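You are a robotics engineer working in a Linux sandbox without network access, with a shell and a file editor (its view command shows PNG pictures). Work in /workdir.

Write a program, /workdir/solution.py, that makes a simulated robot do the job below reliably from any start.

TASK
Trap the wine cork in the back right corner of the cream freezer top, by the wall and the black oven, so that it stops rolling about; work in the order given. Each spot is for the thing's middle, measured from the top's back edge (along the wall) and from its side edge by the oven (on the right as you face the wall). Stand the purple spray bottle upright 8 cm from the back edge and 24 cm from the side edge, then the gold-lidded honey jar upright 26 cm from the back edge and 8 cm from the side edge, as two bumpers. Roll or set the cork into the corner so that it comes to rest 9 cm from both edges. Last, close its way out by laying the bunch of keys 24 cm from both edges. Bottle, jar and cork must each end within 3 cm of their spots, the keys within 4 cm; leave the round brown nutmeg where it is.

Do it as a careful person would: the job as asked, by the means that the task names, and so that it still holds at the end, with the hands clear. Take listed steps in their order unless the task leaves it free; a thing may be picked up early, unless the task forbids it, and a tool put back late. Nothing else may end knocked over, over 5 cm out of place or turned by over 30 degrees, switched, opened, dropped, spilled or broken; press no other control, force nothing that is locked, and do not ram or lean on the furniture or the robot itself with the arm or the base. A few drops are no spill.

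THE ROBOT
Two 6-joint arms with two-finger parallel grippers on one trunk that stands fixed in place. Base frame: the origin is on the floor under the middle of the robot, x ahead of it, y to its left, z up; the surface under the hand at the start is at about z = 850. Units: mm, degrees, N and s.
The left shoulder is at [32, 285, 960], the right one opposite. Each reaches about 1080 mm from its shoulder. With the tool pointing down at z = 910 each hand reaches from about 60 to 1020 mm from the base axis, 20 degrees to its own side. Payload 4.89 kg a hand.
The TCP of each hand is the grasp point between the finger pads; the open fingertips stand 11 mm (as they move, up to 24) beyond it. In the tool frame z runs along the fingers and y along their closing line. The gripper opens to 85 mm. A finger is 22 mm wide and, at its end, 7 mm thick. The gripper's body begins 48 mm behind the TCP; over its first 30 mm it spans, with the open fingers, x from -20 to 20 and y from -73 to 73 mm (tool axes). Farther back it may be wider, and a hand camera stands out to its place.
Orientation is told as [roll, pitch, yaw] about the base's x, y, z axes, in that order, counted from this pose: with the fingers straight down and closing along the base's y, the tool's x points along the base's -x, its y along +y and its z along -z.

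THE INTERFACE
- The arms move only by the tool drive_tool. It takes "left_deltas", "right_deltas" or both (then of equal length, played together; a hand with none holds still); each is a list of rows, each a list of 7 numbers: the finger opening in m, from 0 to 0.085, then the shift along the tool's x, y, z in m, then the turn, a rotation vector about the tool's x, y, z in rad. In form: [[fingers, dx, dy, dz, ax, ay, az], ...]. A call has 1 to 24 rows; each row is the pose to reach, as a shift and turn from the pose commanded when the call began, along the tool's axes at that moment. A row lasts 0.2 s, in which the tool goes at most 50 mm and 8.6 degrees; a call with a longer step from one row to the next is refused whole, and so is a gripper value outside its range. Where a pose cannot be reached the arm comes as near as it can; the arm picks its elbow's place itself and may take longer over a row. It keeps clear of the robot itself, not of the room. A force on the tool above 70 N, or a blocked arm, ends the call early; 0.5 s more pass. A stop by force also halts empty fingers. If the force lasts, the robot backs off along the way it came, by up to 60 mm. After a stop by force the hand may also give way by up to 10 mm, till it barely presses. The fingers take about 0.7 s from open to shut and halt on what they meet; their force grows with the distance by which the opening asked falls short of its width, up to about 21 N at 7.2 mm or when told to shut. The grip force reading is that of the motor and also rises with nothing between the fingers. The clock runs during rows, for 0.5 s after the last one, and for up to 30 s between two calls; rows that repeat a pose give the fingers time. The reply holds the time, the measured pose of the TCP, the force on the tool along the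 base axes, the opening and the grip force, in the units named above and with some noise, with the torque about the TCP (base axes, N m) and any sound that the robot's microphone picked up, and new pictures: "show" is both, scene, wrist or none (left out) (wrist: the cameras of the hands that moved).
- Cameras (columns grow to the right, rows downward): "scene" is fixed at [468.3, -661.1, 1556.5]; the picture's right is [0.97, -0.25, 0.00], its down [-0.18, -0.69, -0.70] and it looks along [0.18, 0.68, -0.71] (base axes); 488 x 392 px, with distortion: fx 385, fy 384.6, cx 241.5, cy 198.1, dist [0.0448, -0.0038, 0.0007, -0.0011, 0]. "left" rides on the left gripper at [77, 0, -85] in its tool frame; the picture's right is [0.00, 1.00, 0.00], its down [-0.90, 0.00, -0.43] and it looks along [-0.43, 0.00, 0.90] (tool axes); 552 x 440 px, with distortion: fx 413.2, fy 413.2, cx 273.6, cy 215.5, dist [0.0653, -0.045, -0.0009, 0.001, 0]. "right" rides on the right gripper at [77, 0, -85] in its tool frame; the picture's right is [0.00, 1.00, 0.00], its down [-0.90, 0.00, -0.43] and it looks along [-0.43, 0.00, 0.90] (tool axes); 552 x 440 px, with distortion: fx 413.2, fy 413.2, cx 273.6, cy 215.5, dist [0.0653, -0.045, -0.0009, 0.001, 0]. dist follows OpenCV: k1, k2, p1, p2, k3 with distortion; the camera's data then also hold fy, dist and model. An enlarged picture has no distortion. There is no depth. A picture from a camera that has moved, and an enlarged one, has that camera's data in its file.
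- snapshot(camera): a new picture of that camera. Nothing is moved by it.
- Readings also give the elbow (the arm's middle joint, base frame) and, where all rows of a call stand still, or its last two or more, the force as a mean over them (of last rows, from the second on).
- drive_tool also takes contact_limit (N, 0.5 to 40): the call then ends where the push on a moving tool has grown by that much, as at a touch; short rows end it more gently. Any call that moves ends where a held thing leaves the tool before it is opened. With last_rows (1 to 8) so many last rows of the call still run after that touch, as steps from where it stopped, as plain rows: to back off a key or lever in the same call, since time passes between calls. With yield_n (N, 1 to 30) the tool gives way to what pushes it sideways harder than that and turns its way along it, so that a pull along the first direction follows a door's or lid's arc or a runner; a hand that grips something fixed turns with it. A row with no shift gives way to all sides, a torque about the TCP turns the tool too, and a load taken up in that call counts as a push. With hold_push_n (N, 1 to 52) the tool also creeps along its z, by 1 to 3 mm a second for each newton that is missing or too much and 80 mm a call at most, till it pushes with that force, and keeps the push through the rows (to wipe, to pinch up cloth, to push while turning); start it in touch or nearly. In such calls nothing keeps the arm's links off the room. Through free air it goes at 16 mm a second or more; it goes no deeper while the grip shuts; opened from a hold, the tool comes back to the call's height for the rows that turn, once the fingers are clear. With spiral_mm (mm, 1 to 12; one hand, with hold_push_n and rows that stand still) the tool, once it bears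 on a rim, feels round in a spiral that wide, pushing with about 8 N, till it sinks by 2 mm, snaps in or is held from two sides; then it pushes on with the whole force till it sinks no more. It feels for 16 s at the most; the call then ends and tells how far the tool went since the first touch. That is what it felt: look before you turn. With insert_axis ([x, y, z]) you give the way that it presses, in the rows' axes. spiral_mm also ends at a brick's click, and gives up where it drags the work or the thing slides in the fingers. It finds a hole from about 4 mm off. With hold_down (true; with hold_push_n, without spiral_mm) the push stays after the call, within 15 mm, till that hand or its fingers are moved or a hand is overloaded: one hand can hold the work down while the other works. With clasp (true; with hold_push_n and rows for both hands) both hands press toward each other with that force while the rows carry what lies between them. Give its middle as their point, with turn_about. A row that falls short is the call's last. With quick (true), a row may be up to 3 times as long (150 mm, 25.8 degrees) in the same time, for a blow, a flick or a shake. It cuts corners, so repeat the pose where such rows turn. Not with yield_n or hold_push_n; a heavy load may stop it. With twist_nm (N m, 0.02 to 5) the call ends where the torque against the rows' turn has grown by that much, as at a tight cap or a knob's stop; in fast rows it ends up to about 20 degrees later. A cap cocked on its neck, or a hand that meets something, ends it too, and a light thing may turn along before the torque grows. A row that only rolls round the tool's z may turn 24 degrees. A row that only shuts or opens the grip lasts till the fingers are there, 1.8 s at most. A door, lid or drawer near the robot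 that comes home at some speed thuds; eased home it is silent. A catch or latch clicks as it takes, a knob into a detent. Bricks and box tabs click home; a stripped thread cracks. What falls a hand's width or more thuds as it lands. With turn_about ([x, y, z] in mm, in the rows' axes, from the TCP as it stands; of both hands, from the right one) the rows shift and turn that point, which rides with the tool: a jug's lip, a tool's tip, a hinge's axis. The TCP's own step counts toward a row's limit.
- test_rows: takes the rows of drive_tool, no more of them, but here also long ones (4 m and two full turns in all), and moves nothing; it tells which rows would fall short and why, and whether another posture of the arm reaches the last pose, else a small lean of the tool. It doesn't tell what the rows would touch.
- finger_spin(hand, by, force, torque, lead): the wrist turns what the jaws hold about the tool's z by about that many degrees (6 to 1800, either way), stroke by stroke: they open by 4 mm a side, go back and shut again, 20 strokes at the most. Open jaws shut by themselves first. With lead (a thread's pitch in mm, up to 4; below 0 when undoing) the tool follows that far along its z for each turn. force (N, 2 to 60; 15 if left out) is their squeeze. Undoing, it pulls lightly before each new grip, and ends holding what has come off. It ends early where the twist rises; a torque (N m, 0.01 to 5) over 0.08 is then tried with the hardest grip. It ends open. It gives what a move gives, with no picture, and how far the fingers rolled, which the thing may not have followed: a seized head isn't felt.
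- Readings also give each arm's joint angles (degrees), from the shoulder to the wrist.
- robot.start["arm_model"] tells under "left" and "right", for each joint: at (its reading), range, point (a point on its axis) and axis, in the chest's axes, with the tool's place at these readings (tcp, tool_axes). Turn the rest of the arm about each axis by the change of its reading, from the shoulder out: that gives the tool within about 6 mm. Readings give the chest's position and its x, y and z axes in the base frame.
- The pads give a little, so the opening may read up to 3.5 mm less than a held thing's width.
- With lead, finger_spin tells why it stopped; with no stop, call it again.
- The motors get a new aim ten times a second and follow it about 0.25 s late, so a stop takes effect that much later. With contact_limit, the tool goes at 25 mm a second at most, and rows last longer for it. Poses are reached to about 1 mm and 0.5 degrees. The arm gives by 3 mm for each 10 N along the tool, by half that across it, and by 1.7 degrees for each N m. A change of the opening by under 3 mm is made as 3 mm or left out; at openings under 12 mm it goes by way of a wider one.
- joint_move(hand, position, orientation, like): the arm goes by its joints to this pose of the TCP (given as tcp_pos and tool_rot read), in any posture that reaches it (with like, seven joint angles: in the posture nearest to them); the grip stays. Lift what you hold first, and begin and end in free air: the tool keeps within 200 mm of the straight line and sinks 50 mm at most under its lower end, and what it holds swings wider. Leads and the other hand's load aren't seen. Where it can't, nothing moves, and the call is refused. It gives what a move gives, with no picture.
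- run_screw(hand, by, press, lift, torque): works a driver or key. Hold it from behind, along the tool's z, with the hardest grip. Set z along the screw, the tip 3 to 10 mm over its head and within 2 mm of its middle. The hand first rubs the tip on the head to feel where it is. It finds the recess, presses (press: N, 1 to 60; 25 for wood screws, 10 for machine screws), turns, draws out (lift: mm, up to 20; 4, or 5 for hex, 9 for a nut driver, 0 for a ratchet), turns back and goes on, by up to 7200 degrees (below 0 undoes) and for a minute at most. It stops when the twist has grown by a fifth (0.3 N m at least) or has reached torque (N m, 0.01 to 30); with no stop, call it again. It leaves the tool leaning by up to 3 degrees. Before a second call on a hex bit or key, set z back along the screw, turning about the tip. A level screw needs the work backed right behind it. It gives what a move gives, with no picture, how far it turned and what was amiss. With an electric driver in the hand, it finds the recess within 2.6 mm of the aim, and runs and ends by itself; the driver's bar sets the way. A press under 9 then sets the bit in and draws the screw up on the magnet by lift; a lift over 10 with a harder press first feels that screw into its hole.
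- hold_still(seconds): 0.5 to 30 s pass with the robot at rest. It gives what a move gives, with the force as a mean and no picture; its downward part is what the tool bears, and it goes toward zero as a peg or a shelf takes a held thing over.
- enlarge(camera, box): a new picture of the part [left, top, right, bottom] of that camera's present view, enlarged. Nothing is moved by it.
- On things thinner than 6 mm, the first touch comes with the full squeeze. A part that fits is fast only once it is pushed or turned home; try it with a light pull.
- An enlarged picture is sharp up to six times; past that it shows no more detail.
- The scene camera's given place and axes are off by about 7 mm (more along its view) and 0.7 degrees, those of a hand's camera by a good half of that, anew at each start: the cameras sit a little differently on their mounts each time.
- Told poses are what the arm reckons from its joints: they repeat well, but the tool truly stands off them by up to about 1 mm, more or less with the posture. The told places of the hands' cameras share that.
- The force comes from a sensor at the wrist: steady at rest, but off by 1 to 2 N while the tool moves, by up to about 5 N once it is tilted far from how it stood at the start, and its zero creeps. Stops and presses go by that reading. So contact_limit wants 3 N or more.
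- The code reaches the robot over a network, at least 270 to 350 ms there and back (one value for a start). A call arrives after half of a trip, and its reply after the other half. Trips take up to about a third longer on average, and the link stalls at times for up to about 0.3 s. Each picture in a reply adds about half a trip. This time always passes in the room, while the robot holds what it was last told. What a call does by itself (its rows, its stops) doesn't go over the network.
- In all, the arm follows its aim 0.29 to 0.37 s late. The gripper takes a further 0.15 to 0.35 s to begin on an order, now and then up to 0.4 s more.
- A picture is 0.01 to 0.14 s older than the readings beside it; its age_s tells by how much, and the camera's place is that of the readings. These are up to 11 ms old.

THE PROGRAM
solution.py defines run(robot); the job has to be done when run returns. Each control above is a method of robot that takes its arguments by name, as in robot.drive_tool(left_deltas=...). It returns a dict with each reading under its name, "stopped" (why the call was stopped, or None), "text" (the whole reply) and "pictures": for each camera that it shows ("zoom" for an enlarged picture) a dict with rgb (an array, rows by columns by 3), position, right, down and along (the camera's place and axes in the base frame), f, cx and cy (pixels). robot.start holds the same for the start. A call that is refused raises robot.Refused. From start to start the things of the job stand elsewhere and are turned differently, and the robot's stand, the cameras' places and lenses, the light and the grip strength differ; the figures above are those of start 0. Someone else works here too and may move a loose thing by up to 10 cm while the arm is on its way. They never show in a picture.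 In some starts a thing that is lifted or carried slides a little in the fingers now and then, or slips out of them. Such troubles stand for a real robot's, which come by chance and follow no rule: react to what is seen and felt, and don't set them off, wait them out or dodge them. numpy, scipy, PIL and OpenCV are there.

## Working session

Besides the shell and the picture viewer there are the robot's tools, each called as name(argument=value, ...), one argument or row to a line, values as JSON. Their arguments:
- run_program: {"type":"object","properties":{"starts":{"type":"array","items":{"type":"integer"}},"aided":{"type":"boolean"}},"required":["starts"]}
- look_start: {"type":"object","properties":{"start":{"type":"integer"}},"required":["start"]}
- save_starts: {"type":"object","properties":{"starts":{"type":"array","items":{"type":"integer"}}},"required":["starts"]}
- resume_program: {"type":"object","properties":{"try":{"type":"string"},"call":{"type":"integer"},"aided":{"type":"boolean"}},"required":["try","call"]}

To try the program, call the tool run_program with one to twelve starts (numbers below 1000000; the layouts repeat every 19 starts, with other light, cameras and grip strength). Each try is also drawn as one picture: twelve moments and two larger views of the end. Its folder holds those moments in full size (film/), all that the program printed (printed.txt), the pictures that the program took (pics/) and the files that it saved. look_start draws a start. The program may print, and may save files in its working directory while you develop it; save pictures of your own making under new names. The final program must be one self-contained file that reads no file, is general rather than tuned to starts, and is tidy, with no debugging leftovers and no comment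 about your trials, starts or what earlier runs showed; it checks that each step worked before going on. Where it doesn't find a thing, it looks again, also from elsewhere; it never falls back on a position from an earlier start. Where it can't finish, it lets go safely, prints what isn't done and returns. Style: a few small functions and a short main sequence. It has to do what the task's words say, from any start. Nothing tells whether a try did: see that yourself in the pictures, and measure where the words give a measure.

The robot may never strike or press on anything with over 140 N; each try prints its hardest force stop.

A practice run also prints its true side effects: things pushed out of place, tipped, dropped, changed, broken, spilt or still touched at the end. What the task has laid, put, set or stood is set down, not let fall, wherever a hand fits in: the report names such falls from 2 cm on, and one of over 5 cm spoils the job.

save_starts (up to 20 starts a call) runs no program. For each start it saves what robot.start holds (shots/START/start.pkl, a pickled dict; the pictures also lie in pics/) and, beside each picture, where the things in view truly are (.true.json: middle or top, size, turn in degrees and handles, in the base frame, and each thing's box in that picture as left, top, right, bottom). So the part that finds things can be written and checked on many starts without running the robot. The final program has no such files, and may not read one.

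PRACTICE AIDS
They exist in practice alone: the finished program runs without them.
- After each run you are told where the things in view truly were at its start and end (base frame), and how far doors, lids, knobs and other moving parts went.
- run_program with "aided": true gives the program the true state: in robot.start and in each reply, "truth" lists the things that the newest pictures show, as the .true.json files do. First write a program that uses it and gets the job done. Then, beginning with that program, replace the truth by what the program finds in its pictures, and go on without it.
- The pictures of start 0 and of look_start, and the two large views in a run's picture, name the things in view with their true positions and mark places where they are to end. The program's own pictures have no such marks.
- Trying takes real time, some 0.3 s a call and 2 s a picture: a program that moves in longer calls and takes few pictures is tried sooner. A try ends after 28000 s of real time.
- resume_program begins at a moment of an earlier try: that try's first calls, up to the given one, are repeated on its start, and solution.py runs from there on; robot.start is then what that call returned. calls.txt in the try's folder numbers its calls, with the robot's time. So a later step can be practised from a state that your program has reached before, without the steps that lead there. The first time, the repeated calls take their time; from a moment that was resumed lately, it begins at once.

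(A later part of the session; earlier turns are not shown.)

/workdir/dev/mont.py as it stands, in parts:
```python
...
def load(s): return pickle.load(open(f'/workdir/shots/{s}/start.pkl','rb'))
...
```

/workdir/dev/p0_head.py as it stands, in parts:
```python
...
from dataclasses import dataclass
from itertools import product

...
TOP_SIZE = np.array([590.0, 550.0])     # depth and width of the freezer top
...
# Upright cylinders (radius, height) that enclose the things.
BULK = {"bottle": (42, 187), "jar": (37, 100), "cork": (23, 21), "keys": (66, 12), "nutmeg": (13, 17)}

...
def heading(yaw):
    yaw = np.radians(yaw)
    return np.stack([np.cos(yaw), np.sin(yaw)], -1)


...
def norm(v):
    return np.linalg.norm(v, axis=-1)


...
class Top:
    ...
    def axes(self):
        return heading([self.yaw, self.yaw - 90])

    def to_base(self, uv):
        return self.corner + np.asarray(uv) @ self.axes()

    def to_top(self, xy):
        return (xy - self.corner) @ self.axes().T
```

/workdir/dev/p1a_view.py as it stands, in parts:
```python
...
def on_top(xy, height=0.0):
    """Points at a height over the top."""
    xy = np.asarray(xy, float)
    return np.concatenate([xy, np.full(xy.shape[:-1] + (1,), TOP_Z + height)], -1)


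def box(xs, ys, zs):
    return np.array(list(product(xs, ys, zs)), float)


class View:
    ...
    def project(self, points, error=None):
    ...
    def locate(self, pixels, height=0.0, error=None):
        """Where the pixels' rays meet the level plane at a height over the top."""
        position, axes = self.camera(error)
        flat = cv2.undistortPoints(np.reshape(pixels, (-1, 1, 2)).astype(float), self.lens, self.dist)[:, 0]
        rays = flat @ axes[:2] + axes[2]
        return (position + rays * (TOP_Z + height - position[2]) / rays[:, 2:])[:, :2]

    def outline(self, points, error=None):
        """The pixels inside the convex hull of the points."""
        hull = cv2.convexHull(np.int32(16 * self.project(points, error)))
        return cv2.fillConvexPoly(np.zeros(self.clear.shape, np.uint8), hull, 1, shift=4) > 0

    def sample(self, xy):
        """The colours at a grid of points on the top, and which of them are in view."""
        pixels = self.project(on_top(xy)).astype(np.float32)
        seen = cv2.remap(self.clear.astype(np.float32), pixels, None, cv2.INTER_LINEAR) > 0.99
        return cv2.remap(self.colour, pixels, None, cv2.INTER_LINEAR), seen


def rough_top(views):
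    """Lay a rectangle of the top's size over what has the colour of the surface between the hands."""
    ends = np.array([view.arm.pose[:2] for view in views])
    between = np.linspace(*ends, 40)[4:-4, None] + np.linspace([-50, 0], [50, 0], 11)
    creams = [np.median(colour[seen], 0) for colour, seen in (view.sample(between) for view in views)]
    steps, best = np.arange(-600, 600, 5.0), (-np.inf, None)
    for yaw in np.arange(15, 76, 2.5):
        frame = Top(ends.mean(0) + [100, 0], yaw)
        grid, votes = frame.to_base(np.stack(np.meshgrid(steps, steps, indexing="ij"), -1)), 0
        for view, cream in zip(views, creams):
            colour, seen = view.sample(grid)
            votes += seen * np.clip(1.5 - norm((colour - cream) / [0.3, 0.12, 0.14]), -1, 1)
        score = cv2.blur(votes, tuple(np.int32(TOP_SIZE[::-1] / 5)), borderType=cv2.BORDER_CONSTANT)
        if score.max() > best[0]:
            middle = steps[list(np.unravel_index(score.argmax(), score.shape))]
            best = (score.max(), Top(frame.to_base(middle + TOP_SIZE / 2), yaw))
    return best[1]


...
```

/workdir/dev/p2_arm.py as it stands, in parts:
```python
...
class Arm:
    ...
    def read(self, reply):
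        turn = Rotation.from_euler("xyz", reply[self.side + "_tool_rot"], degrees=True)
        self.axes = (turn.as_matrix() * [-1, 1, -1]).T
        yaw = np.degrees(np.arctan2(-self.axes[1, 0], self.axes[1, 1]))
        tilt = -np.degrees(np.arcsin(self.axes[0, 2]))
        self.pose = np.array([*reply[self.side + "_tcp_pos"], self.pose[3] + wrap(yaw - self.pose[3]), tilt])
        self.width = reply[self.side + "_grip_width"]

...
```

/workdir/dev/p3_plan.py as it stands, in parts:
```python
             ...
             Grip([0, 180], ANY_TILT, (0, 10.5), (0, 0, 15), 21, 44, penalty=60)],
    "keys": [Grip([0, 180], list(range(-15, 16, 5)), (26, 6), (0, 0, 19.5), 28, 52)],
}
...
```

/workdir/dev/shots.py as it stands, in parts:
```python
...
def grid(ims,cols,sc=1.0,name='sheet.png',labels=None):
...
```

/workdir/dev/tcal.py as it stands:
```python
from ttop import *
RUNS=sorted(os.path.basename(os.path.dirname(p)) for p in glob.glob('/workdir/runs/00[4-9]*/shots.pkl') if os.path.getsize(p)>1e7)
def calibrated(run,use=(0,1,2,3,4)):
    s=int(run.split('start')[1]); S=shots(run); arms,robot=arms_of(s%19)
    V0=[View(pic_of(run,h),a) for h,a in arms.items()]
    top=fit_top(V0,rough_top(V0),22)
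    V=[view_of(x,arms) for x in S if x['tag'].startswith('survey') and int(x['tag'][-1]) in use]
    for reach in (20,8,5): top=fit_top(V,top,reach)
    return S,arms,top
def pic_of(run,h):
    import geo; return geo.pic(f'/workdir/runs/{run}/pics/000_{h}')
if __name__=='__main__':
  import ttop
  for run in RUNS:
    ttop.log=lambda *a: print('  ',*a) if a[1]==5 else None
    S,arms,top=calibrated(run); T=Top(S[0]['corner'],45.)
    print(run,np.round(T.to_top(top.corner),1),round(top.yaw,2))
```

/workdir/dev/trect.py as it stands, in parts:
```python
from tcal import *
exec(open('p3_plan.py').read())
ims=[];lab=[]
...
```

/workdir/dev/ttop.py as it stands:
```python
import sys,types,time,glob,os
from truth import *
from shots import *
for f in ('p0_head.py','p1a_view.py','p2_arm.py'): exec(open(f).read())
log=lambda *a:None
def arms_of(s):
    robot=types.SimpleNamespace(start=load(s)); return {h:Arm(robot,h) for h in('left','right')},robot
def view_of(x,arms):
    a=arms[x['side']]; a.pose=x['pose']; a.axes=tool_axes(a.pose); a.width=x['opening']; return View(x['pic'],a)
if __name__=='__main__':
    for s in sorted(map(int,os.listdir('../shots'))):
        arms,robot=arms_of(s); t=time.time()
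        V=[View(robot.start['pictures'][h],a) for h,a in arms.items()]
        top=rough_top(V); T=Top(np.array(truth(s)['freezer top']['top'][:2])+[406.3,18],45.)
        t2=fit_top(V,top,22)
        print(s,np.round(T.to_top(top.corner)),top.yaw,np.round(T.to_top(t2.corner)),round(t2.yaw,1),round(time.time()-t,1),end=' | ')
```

View /workdir/dev/sheet.png

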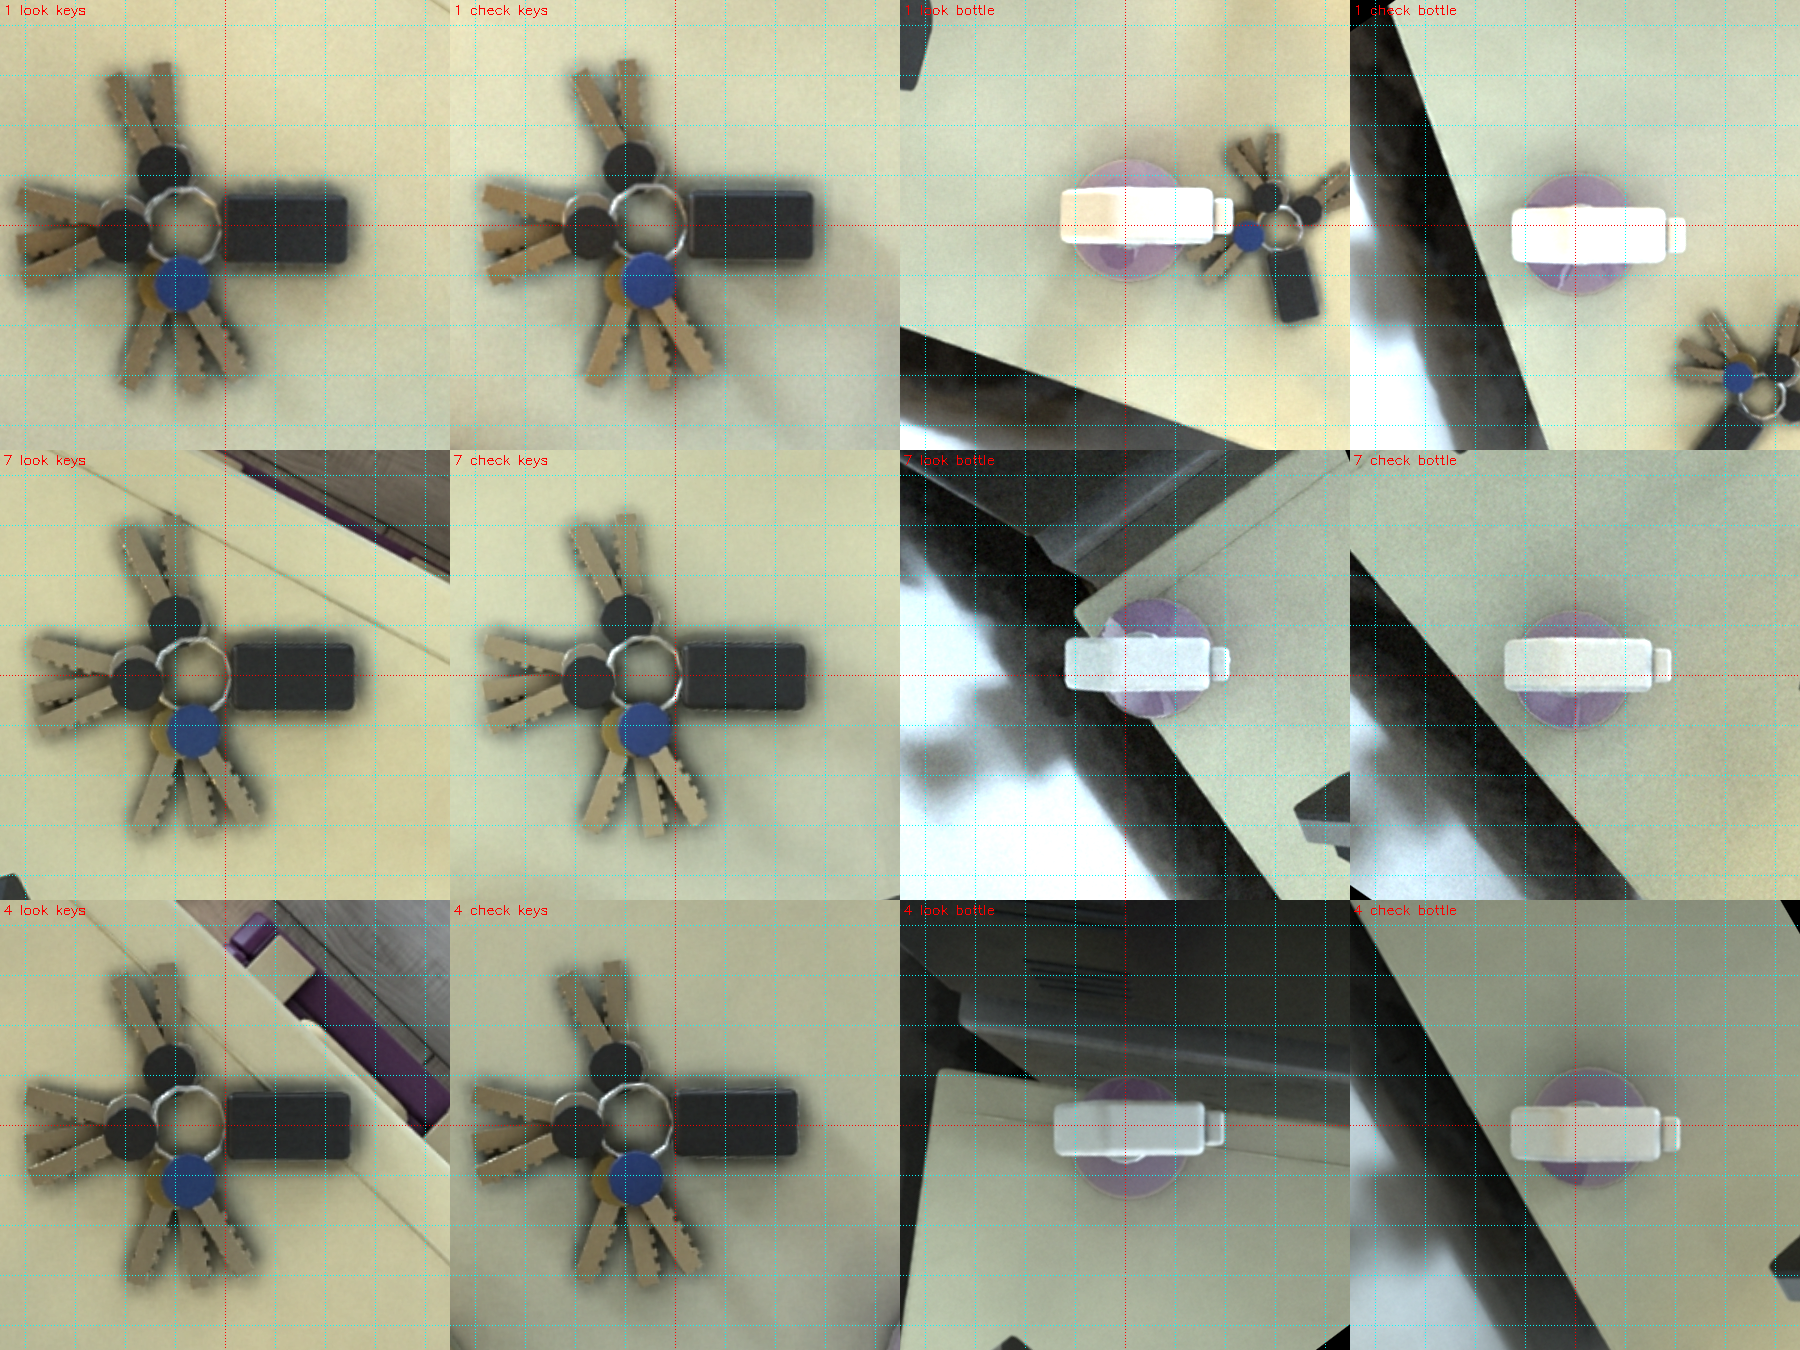

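```bash
cd /workdir/dev; cat > p1b_things.py <<'EOF'


# ---------------------------------------------------------------- seeing the things

def column(*rings, x=0.0, y=0.0):
    """Points on level rings, each given as (height, radius)."""
    return np.array([[*([x, y] + radius * heading(a)), z] for z, radius in rings for a in range(0, 360, 20)])


# The convex parts of each thing in its own frame, with their colours; later parts hide earlier ones.
PARTS = {
    "bottle": [("purple", column((2, 34), (10, 36), (76, 36), (125, 14))),
               ("white", column((125, 14), (142, 14), (165, 10))),
               ("white", box((33, 41), (-4, 4), (123, 163))),
               ("white", box((33, 42), (-7, 7), (166, 182))),
               ("white", np.vstack([box((-27, 33), (-11, 11), (161, 172)), box((-4, 33), (-11, 11), (186,))]))],
    "jar": [(None, column((0, 37), (75, 37), (86, 31))), ("gold", column((86, 30.5), (100, 30.5)))],
    "keys": [(None, np.array([[-76, 18, 0], [-76, -24, 0], [-38, -66, 0], [20, -64, 0], [-8, 68, 0], [-38, 63, 0]])),
             ("black", box((7, 56), (-13.5, 13.5), (0, 12))),
             ("black", column((8, 10.5), x=-16, y=23)), ("black", column((9, 10.5), x=-32, y=-1)),
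             ("blue", column((11, 10.5), x=-9, y=-22))],
    "cork": [("brown", column((-21, 10.5), (21, 10.5), x=10.5)[:, ::-1])],
    "nutmeg": [("brown", column((1, 5), (4, 9.5), (8.5, 11), (13, 9.5), (16, 5)))],
}


def placed(points, place):
    """Points of a thing's own frame in the base frame."""
    return on_top(place[:2]) + points * [0, 0, 1] + points[:, :2] @ heading([place[2], place[2] + 90]) @ np.eye(2, 3)
EOF
cat > tstat.py <<'EOF'
from tcal import *
exec(open('p1b_things.py').read())
def fix(P):
    P=dict(P); k=P['keys'].copy(); k[:2]-=5*heading(k[2]); P['keys']=k; return P
def data(run):
    S,arms,top=calibrated(run)
    g=top.to_base(np.stack(np.meshgrid(np.arange(-580,-10,6.),np.arange(-540,-10,6.)),-1))
    cream={}
    for h in arms:
        cream[h]=np.median(np.vstack([c[s] for c,s in (view_of(x,arms).sample(g) for x in S if x['side']==h and x['tag'].startswith('survey'))]),0)
    return S,arms,top,g,cream
if __name__=='__main__':
  from collections import defaultdict
  D=defaultdict(list); rng=np.random.default_rng(0)
  for run in RUNS:
    S,arms,top,g,cream=data(run)
    for x in S:
        t=x['tag'].split()[0]
        if t not in('survey','look','hover','near','check'): continue
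        v=view_of(x,arms); c,seen=v.sample(g); c=c[seen]; ok=norm((c-cream[x['side']])/[1,0.15,0.25])<1
        ref=np.median(c[ok],0) if ok.sum()>20 else cream[x['side']]
        rel=v.colour-ref; P=fix(x['places'])
        lab=np.full(v.clear.shape,'',object)
        lab[v.outline(on_top(top.to_base([[-10,-10],[-570,-10],[-570,-540],[-10,-540]])))&v.clear]='top'
        for n in ('nutmeg','cork','keys','jar','bottle'):
            for col,pts in PARTS[n]: lab[v.outline(placed(pts,P[n]))]=f'{n} {col}'
        for l in set(lab.ravel()):
            m=cv2.erode(np.uint8((lab==l)&v.clear),np.ones((7,7) if l!='top' else (21,21)))>0
            if m.sum()>40: D[l].append(rel[m][rng.integers(m.sum(),size=100)])
  for l in sorted(D):
    a=np.vstack(D[l]); med=np.array([np.median(d,0) for d in D[l]])
    print(l,len(D[l]))
    for k,nm in enumerate('Lab'): print('    ',nm,np.round(np.percentile(a[:,k],[0.5,3,15,50,85,97,99.5]),2),' medians',np.round([med[:,k].min(),med[:,k].max()],2))
EOF
python tstat.py
```

```text
 165
     L [-2.15 -1.79 -1.19 -0.33  0.08  0.35  0.43]  medians [-1.55  0.37]
     a [-0.22 -0.12 -0.07 -0.01  0.06  0.11  0.33]  medians [-0.18  0.09]
     b [-0.1  -0.03  0.03  0.13  0.2   0.26  0.56]  medians [-0.    0.27]
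bottle purple 84
     L [-0.82 -0.65 -0.52 -0.4  -0.27 -0.06  0.3 ]  medians [-0.59 -0.24]
     a [-0.03  0.    0.05  0.1   0.14  0.18  0.22]  medians [0.01 0.17]
     b [0.04 0.11 0.23 0.34 0.39 0.43 0.46]  medians [0.12 0.44]
bottle white 53
     L [-1.53 -0.39  0.06  0.25  0.44  0.53  0.69]  medians [-0.14  0.49]
     a [-0.13 -0.11 -0.07 -0.03  0.01  0.06  0.11]  medians [-0.1   0.03]
     b [-0.13 -0.04  0.06  0.15  0.2   0.24  0.35]  medians [-0.1   0.23]
cork brown 120
     L [-0.99 -0.79 -0.65 -0.51 -0.37 -0.18 -0.07]  medians [-0.73 -0.19]
     a [0.01 0.08 0.14 0.17 0.21 0.24 0.29]  medians [0.07 0.24]
     b [-0.24 -0.2  -0.16 -0.12 -0.06  0.01  0.07]  medians [-0.21  0.03]
jar None 92
     L [-1.21 -1.04 -0.73 -0.4  -0.14  0.19  0.44]  medians [-0.64  0.12]
     a [-0.07 -0.03  0.01  0.11  0.22  0.32  0.38]  medians [0.01 0.19]
     b [-1.33 -1.   -0.48 -0.18 -0.05  0.01  0.05]  medians [-0.4  -0.04]
jar gold 99
     L [-0.48 -0.4  -0.33 -0.24 -0.18 -0.12  0.07]  medians [-0.4  -0.13]
     a [0.05 0.09 0.13 0.16 0.17 0.19 0.2 ]  medians [0.09 0.19]
     b [-0.78 -0.74 -0.7  -0.65 -0.56 -0.44 -0.21]  medians [-0.76 -0.45]
keys None 107
     L [-1.3  -1.01 -0.66 -0.33 -0.08  0.01  0.1 ]  medians [-0.6   0.02]
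     a [-0.08 -0.04 -0.01  0.01  0.05  0.11  0.23]  medians [-0.02  0.08]
     b [-0.4  -0.17 -0.05 -0.01  0.03  0.06  0.18]  medians [-0.09  0.03]
keys black 88
     L [-1.58 -1.5  -1.4  -1.23 -1.09 -0.74 -0.23]  medians [-1.48 -0.86]
     a [-0.28 -0.14 -0.1  -0.06 -0.02  0.06  0.13]  medians [-0.25  0.09]
     b [-0.16  0.    0.13  0.19  0.22  0.25  0.27]  medians [-0.06  0.25]
keys blue 79
     L [-1.18 -1.13 -1.08 -0.97 -0.88 -0.67 -0.47]  medians [-1.15 -0.64]
     a [-0.45 -0.4  -0.35 -0.3  -0.24 -0.07  0.04]  medians [-0.45 -0.03]
     b [0.04 0.35 0.58 0.64 0.69 0.73 0.75]  medians [0.46 0.74]
nutmeg brown 44
     L [-1.25 -1.14 -1.01 -0.82 -0.54 -0.36 -0.21]  medians [-1.09 -0.6 ]
     a [0.02 0.1  0.17 0.25 0.3  0.34 0.39]  medians [0.16 0.35]
     b [-0.34 -0.26 -0.19 -0.1   0.    0.05  0.08]  medians [-0.27  0.02]
top 189
     L [-0.29 -0.18 -0.07  0.01  0.08  0.16  0.29]  medians [-0.04  0.15]
     a [-0.07 -0.06 -0.03 -0.    0.02  0.05  0.07]  medians [-0.03  0.03]
     b [-0.1  -0.07 -0.03 -0.    0.04  0.07  0.09]  medians [-0.04  0.02]
```

```bash
cd /workdir/dev; cat > p1b_things.py <<'EOF'


# ---------------------------------------------------------------- seeing the things

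def column(*rings, x=0.0, y=0.0):
    """Points on level rings, each given as (height, radius)."""
    return np.array([[*([x, y] + radius * heading(a)), z] for z, radius in rings for a in range(0, 360, 20)])


# The convex parts of each thing in its own frame, with their colours; later parts hide earlier ones.
PARTS = {
    "bottle": [("purple", column((2, 34), (10, 36), (76, 36), (125, 14))),
               ("white", column((125, 14), (142, 14), (165, 10))),
               ("white", box((33, 41), (-4, 4), (123, 163))),
               ("white", box((33, 42), (-7, 7), (166, 182))),
               ("white", np.vstack([box((-27, 33), (-11, 11), (161, 172)), box((-4, 33), (-11, 11), (186,))]))],
    "jar": [(None, column((0, 37), (75, 37), (86, 31))), ("gold", column((86, 30.5), (100, 30.5)))],
    "keys": [(None, np.array([[-76, 18, 0], [-76, -24, 0], [-38, -66, 0], [20, -64, 0], [-8, 68, 0], [-38, 63, 0]])),
             ("black", box((7, 56), (-13.5, 13.5), (0, 12))),
             ("black", column((8, 10.5), x=-16, y=23)), ("black", column((9, 10.5), x=-32, y=-1)),
             ("blue", column((11, 10.5), x=-9, y=-22))],
    "cork": [("brown", column((-21, 10.5), (21, 10.5), x=10.5)[:, ::-1])],
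    "nutmeg": [("brown", column((1, 5), (4, 9.5), (8.5, 11), (13, 9.5), (16, 5)))],
}
ROUND = ("jar", "nutmeg")
# Conditions on brightness, redness and blueness against the top's own: above 1 is well met, below -1 is not.
COLOURS = {
    "purple": lambda v, r, b: [(r + b - 0.26) / 0.08, (r + 0.03) / 0.04, (v + 0.95) / 0.15],
    "white": lambda v, r, b: [(b - r + 0.3 * v - 0.11) / 0.06, (0.28 - r - b) / 0.08, (v + 0.35) / 0.15],
    "gold": lambda v, r, b: [(-0.33 - b) / 0.1, (v + 0.6) / 0.15],
    "black": lambda v, r, b: [(-0.72 - v) / 0.2, (0.16 - r) / 0.05],
    "blue": lambda v, r, b: [(b - r - 0.42) / 0.12],
    "brown": lambda v, r, b: [(r - 0.085) / 0.04, (0.1 - b) / 0.05, (b + 0.42) / 0.1, -v / 0.1],
    None: lambda v, r, b: [0 * v],
}


def placed(points, place):
    """Points of a thing's own frame in the base frame."""
    return on_top(place[:2] + points[:, :2] @ heading([place[2], place[2] + 90])) + points * [0, 0, 1]


class Finder:
    """Lays the shape of one thing over the colours of a view."""

    def __init__(self, view, name, top, places):
        self.view, self.name, self.top = view, name, top
        self.colours, self.shapes = zip(*PARTS[name])
        self.main = next(i for i, colour in enumerate(self.colours) if colour)
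        self.clear = view.clear.copy()
        for other in takewhile(name.__ne__, PARTS):
            for _, points in PARTS[other] if other in places else []:
                self.clear &= ~view.outline(placed(points, places[other]))
        tint = view.tint(top).transpose(2, 0, 1)
        votes = {colour: np.min(COLOURS[colour](*tint), 0).clip(-1, 1) * self.clear for colour in {None, *self.colours}}
        self.votes = np.array([votes[colour] for colour in (None, *self.colours)])

    def paint(self, place):
        """For each pixel, the number of the part that shows there, from 1."""
        parts = np.zeros(self.clear.shape, np.uint8)
        for number, points in enumerate(self.shapes, 1):
            cv2.fillConvexPoly(parts, self.view.hull(placed(points, place)), number, shift=4)
        return parts

    def score(self, place):
        parts = self.paint(place).ravel()
        pixels = np.flatnonzero(parts)
        return self.votes.reshape(len(self.votes), -1)[parts[pixels], pixels].sum()

    def refine(self, place):
        simplex = place + np.vstack([np.zeros(3), np.diag([4, 4, 10])])
        options = {"initial_simplex": simplex, "xatol": 0.3, "fatol": np.inf, "maxfev": 200}
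        return minimize(lambda p: -self.score(p), place, method="Nelder-Mead", options=options).x

    def grade(self, place):
        """How well the colours fit the thing at that place, and what share of it is in view."""
        parts = self.paint(place)
        inside = np.array([False, *map(bool, self.colours)])[parts] & self.clear
        if inside.sum() < 60:
            return 0.0, 0.0
        hull = self.view.hull(placed(self.shapes[self.main], place)) / 16
        area = cv2.contourArea(np.float32(hull))
        around = cv2.distanceTransform(np.uint8(parts != self.main + 1), cv2.DIST_L2, 3) < 0.15 * np.sqrt(area)
        rim = around & (parts == 0)
        spill = self.votes[self.main + 1][rim].clip(0).sum() / max(rim.sum(), 1)
        share = min((self.clear & around).sum() / (area + 0.15 * np.sqrt(area) * cv2.arcLength(np.float32(hull), True)), 1)
        return self.score(place) / inside.sum() - 1.5 * spill, share

    def candidates(self):
        """Places on the top that fit the largest patches of the thing's main colour."""
        centre = self.shapes[self.main].mean(0)
        patches = cv2.morphologyEx(np.uint8(self.votes[self.main + 1] > 0), cv2.MORPH_OPEN, np.ones((7, 7)))
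        _, _, stats, middles = cv2.connectedComponentsWithStats(patches)
        spots = [self.view.locate(middles[i], centre[2])[0] for i in 1 + np.argsort(-stats[1:, 4])]
        yaws = [0] if self.name in ROUND else range(0, 360, 20)
        for spot in [spot for spot in spots if self.top.inset(spot) > -10][:4]:
            guesses = sorted((np.array([*spot - centre[0] * heading(yaw), yaw]) for yaw in yaws), key=self.score)
            yield max((self.refine(guess) for guess in guesses[-(3 if self.name == "bottle" else 1):]), key=self.score)
EOF
python - <<'EOF'
import re
s=open('p1a_view.py').read()
s=s.replace('''    def outline(self, points, error=None):
        """The pixels inside the convex hull of the points."""
        hull = cv2.convexHull(np.int32(16 * self.project(points, error)))
        return cv2.fillConvexPoly(np.zeros(self.clear.shape, np.uint8), hull, 1, shift=4) > 0
''','''    def hull(self, points, error=None):
        """The corners of the points' convex hull, in sixteenths of a pixel."""
        return cv2.convexHull(np.int32(16 * self.project(points, error)))

    def outline(self, points, error=None):
        """The pixels inside the convex hull of the points."""
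        return cv2.fillConvexPoly(np.zeros(self.clear.shape, np.uint8), self.hull(points, error), 1, shift=4) > 0
''')
s=s.replace('''

def rough_top''','''
    def top_colours(self, top):
        colour, seen = self.sample(top.to_base(np.linspace([-10, -10], [-10, -10] - (TOP_SIZE - 20) * [1, 0], 90)[:, None] + np.linspace([0, 0], [0, 20 - TOP_SIZE[1]], 90)))
        return colour[seen]

    def tint(self, top):
        """The colours against that of the bare top in this picture."""
        colours = self.top_colours(top)
        bare = colours[norm((colours - self.arm.cream) / [1, 0.15, 0.25]) < 1]
        return self.colour - (np.median(bare, 0) if len(bare) > 20 else self.arm.cream)


def rough_top''')
open('p1a_view.py','w').write(s)
s=open('p0_head.py').read()
s=s.replace("from itertools import product","from itertools import product, takewhile")
s=s.replace('''        return (xy - self.corner) @ self.axes().T
''','''        return (xy - self.corner) @ self.axes().T

    def inset(self, xy):
        """How far inside the edges a point lies."""
        return (TOP_SIZE / 2 - np.abs(self.to_top(xy) + TOP_SIZE / 2)).min(-1)
''')
s=s.replace('"keys": (66, 12)','"keys": (75, 12)')
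open('p0_head.py','w').write(s)
s=open('p3_plan.py').read()
s=s.replace("(26, 6), (0, 0, 19.5)","(31, 6), (0, 0, 19.5)")
open('p3_plan.py','w').write(s)
EOF
cat > tfind.py <<'EOF'
from tstat import *
import pickle,sys
R=[]
for run in RUNS[int(sys.argv[1])::2]:
    S,arms,top,g,cream=data(run)
    for h in arms: arms[h].cream=cream[h]
    for i,x in enumerate(S):
        t=x['tag'].split()[0]
        if t not in('survey','look','hover','near','check'): continue
        v=view_of(x,arms); P=fix(x['places'])
        for n in PARTS:
            t0=time.time(); f=Finder(v,n,top,P)
            C=[(p,*f.grade(p)) for p in f.candidates()]
            t1=time.time()-t0
            p=f.refine(P[n]+[2,-2,4]) if x['tag'].endswith(n) else P[n]
            R.append(dict(run=run,i=i,tag=x['tag'],name=n,true=P[n],cands=C,local=(p,*f.grade(p)),time=t1,inset=[top.inset(c[0][:2]) for c in C]))
pickle.dump(R,open(f'/tmp/find{sys.argv[1]}.pkl','wb'))
EOF
cat > tfind2.py <<'EOF'
import pickle,numpy as np
np.set_printoptions(suppress=True,linewidth=200)
R=sum((pickle.load(open(f'/tmp/find{k}.pkl','rb')) for k in (0,1)),[])
def err(n,p,t):
    per={'cork':180}.get(n,360)
    return np.linalg.norm(p[:2]-t[:2]), 0 if n in('jar','nutmeg') else abs((p[2]-t[2]+per/2)%per-per/2)
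for n in ('bottle','jar','keys','cork','nutmeg'):
    rs=[r for r in R if r['name']==n]
    print('==',n,'time',np.mean([r['time'] for r in rs]).round(2))
    fp=[(round(c[1],2),round(c[2],2),r['run'][4:],r['i'],r['tag'],round(err(n,c[0],r['true'])[0]),round(ins)) for r in rs for c,ins in zip(r['cands'],r['inset']) if err(n,c[0],r['true'])[0]>10 and c[2]>0.5]
    print(' false',sorted(fp)[::-1][:6])
    tp=[(round(c[1],2),round(c[2],2),r['run'][4:],r['i'],r['tag']) for r in rs for c in r['cands'] if err(n,c[0],r['true'])[0]<=10 and c[2]>0.8]
    print(' true',len(tp),np.percentile([t[0] for t in tp],[5,25,50]).round(2),sorted(tp)[:4])
    print(' missed',[(r['run'][4:],r['i'],r['tag']) for r in rs if r['local'][2]>0.9 and not any(err(n,c[0],r['true'])[0]<=10 for c in r['cands'])])
    for t in ('look','hover','near','check'):
        q=[r for r in rs if r['tag']==f'{t} {n}']
        if not q: continue
        best=[max(r['cands'],key=lambda c:c[1]*c[2]) if t in('look','check') and r['cands'] else r['local'] for r in q]
        print('  ',t,' '.join('%.1f/%.0f(%.2f,%.2f)'%(*err(n,b[0],r['true']),b[1],b[2]) for b,r in zip(best,q)))
EOF
export OMP_NUM_THREADS=1; time (python tfind.py 0 & python tfind.py 1; wait); python tfind2.py
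```

```text
== bottle time 0.11
 false [(np.float64(0.55), np.float64(0.71), 'start2', 3, 'survey 3', 11, 195), (np.float64(0.09), np.float64(0.85), 'start15', 17, 'look jar', 492, -23)]
 true 50 [0.14 0.4  0.64] [(np.float64(0.08), np.float64(0.84), 'start5', 16, 'check bottle'), (np.float64(0.08), np.float64(0.9), 'start5', 16, 'check bottle'), (np.float64(0.09), np.float64(0.84), 'start5', 16, 'check bottle'), (np.float64(0.19), np.float64(0.81), 'start2', 10, 'look bottle')]
 missed []
   look 2.0/1(0.42,0.80) 3.5/0(0.47,0.65) 2.6/0(0.57,0.81) 4.5/0(0.72,0.82) 4.5/0(0.43,0.81) 4.8/0(0.24,0.81) 1.4/180(0.31,0.79)
   hover 1.0/0(0.75,0.85) 1.6/1(0.86,0.64) 3.8/2(0.73,0.52) 2.5/1(0.86,0.58) 2.0/0(0.64,0.95) 3.7/2(0.53,0.98) 1.5/56(0.82,0.56)
   near 2.2/0(0.74,0.84) 1.7/0(0.81,0.61) 3.8/3(0.70,0.51) 2.6/0(0.84,0.58) 1.8/0(0.65,0.93) 4.8/3(0.70,0.97) 9.7/59(0.82,0.48)
   check 1.4/1(0.57,0.80) 2.1/0(0.48,0.81) 3.5/0(0.40,0.81) 5.1/0(0.56,0.80) 4.4/0(0.49,0.82) 7.9/0(0.31,0.83) 4.4/0(0.08,0.90)
== jar time 0.04
 false []
 true 89 [0.86 0.91 0.94] [(np.float64(0.52), 1, 'start1', 19, 'near jar'), (np.float64(0.75), 1, 'start1', 18, 'hover jar'), (np.float64(0.76), 1, 'start7', 19, 'near jar'), (np.float64(0.83), 1, 'start15', 8, 'survey 3')]
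 missed []
   look 1.3/0(0.95,1.00) 2.5/0(0.93,1.00) 2.5/0(0.94,1.00) 2.8/0(0.97,1.00) 4.2/0(0.88,1.00) 1.4/0(1.00,1.00) 1.4/0(0.95,1.00) 3.3/0(0.94,1.00) 2.8/0(0.95,1.00)
   hover 2.5/0(0.95,1.00) 2.4/0(0.94,1.00) 2.0/0(0.95,1.00) 4.4/0(0.97,1.00) 2.7/0(0.87,1.00) 2.5/0(0.78,1.00) 2.1/0(0.94,1.00) 0.9/0(0.96,1.00) 1.7/0(0.96,1.00)
   near 3.3/0(0.94,1.00) 3.1/0(0.91,0.98) 2.4/0(0.95,1.00) 4.4/0(0.96,1.00) 2.3/0(0.76,1.00) 3.2/0(0.53,1.00) 2.7/0(0.93,1.00) 2.2/0(0.92,0.97) 2.0/0(0.96,1.00)
   check 1.0/0(0.95,1.00) 0.7/0(0.94,1.00) 1.6/0(0.96,1.00) 4.0/0(0.88,1.00) 3.5/0(1.00,1.00) 3.7/0(0.94,1.00) 3.1/0(0.94,1.00)
== keys time 0.16
 false [(np.float64(0.84), np.float64(0.8), 'start1', 0, 'survey 0', 64, 94), (np.float64(0.73), np.float64(0.73), 'start5', 27, 'look cork', 57, 83), (np.float64(0.73), np.float64(0.73), 'start5', 27, 'look cork', 57, 82), (np.float64(0.73), np.float64(0.55), 'start0', 0, 'survey 0', 63, 28), (np.float64(0.71), np.float64(0.58), 'start7', 2, 'survey 2', 498, -13), (np.float64(0.68), np.float64(0.58), 'start1', 16, 'check bottle', 433, -6)]
 true 66 [-0.44  0.74  0.79] [(np.float64(-0.47), 1, 'start5', 4, 'survey 4'), (np.float64(-0.45), 1, 'start0', 4, 'survey 4'), (np.float64(-0.45), 1, 'start1', 16, 'check bottle'), (np.float64(-0.44), 1, 'start0', 17, 'check bottle')]
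 missed [('start0', 35, 'hover keys'), ('start15', 37, 'near keys'), ('start1', 33, 'hover keys'), ('start2', 36, 'hover keys'), ('start5', 37, 'near keys')]
   look 0.9/1(0.83,1.00) 2.9/1(0.89,1.00) 1.4/1(0.85,1.00) 1.3/1(0.82,1.00) 3.5/0(0.71,1.00) 3.6/1(0.79,1.00) 3.7/1(0.86,1.00)
   hover 0.9/1(0.79,1.00) 1.2/1(0.77,1.00) 3.2/1(0.84,1.00) 1.9/1(0.82,1.00) 1.2/0(0.86,1.00) 3.4/2(0.82,1.00) 1.2/1(0.74,1.00)
   near 0.4/2(0.76,1.00) 1.3/1(0.59,1.00) 2.7/2(0.80,1.00) 1.7/2(0.80,1.00) 1.4/0(0.88,1.00) 3.0/2(0.77,1.00) 0.9/2(0.60,1.00)
   check 1.1/1(0.78,1.00) 1.1/0(0.85,1.00) 2.6/1(0.80,1.00) 1.8/1(0.79,1.00) 3.1/1(0.70,1.00) 2.8/0(0.74,1.00) 2.9/1(0.78,1.00)
== cork time 0.07
 false [(np.float64(0.67), np.float64(0.5), 'start1', 8, 'survey 3', 79, 66), (np.float64(0.58), np.float64(0.85), 'start7', 18, 'hover jar', 11, 211), (np.float64(0.49), np.float64(0.71), 'start1', 5, 'survey 0', 79, 84), (np.float64(0.48), np.float64(0.73), 'start5', 26, 'check jar', 330, 104), (np.float64(0.41), np.float64(0.59), 'start1', 0, 'survey 0', 80, 67), (np.float64(0.37), np.float64(0.58), 'start1', 25, 'hover cork', 84, 80)]
 true 96 [0.55 0.75 0.82] [(np.float64(0.41), 1, 'start2', 29, 'near cork'), (np.float64(0.44), 1, 'start15', 21, 'hover jar'), (np.float64(0.49), 1, 'start2', 28, 'hover cork'), (np.float64(0.51), 1, 'start2', 6, 'survey 1')]
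 missed [('start7', 18, 'hover jar')]
   look 1.0/1(0.89,1.00) 0.4/1(0.91,1.00) 1.0/1(0.93,1.00) 4.4/1(0.87,1.00) 3.7/0(0.92,1.00) 3.6/1(0.75,1.00) 3.0/0(0.75,1.00) 2.5/1(0.88,1.00)
   hover 1.7/0(0.91,1.00) 1.1/0(0.92,1.00) 2.4/0(0.95,1.00) 4.2/0(0.86,1.00) 0.8/0(0.79,1.00) 3.4/0(0.86,1.00) 1.1/0(0.49,1.00) 1.9/1(0.89,1.00)
   near 1.7/0(0.88,1.00) 1.4/0(0.91,1.00) 2.1/0(0.93,1.00) 3.6/0(0.85,1.00) 0.2/0(0.72,1.00) 3.4/1(0.88,1.00) 1.3/0(0.41,1.00) 2.0/2(0.82,1.00)
   check 1.2/0(0.90,1.00) 1.3/0(0.92,1.00) 2.6/0(0.86,1.00) 3.7/0(0.86,1.00) 3.7/1(0.86,1.00) 4.4/0(0.79,1.00) 3.9/0(0.83,1.00)
== nutmeg time 0.03
 false [(np.float64(0.38), np.float64(0.8), 'start1', 4, 'survey 4', 538, -10), (np.float64(0.29), np.float64(0.68), 'start2', 4, 'survey 4', 210, 241), (np.float64(0.22), 1, 'start1', 11, 'hover bottle', 522, -7), (np.float64(0.19), np.float64(0.6), 'start7', 3, 'survey 3', 87, 5), (np.float64(0.16), 1, 'start0', 10, 'look bottle', 157, -4), (np.float64(0.16), np.float64(0.89), 'start2', 19, 'near jar', 290, 146)]
 true 40 [0.37 0.7  0.77] [(np.float64(0.17), 1, 'start5', 26, 'check jar'), (np.float64(0.34), 1, 'start5', 9, 'survey 4'), (np.float64(0.37), 1, 'start0', 10, 'look bottle'), (np.float64(0.38), 1, 'start2', 6, 'survey 1')]
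 missed []
real	0m54.305s
user	1m31.401s
sys	0m1.027s
```

```bash
cd /workdir/dev; cat > tshow.py <<'EOF'
from tstat import *
import sys
name=sys.argv[1]; tags=sys.argv[2].split(','); r=int(sys.argv[3]) if len(sys.argv)>3 else 80
ims=[];lab=[]
for run in RUNS:
    S,arms,top,g,cream=data(run)
    for h in arms: arms[h].cream=cream[h]
    for tag in tags:
        xs=[x for x in S if x['tag']==f'{tag} {name}']
        if not xs: continue
        x=xs[-1]; v=view_of(x,arms); P=fix(x['places']); f=Finder(v,name,top,P); p=f.refine(P[name])
        c=v.project(on_top(p[:2],{'bottle':120,'jar':90}.get(name,10)))
        def crop(im): return cv2.resize(cv2.getRectSubPix(np.ascontiguousarray(im),(2*r,2*r),(float(c[0]),float(c[1]))),(300,300),interpolation=cv2.INTER_NEAREST)
        parts=f.paint(p); edge=cv2.morphologyEx(parts,cv2.MORPH_GRADIENT,np.ones((2,2)))>0
        g8=lambda a: np.dstack([np.uint8((a+1)*127)]*3)
        a=g8(f.votes[f.main+1]); b=g8(f.votes[-1]); a[edge]=b[edge]=(255,0,0)
        ims+=[crop(x['pic']['rgb']),crop(a),crop(b)]; lab+=[run[9:]+' '+tag,'%.2f %.2f'%f.grade(p),'']
grid(ims,6,0.9,labels=lab)
EOF
python tshow.py bottle look,check
```

```text
(no output)
```

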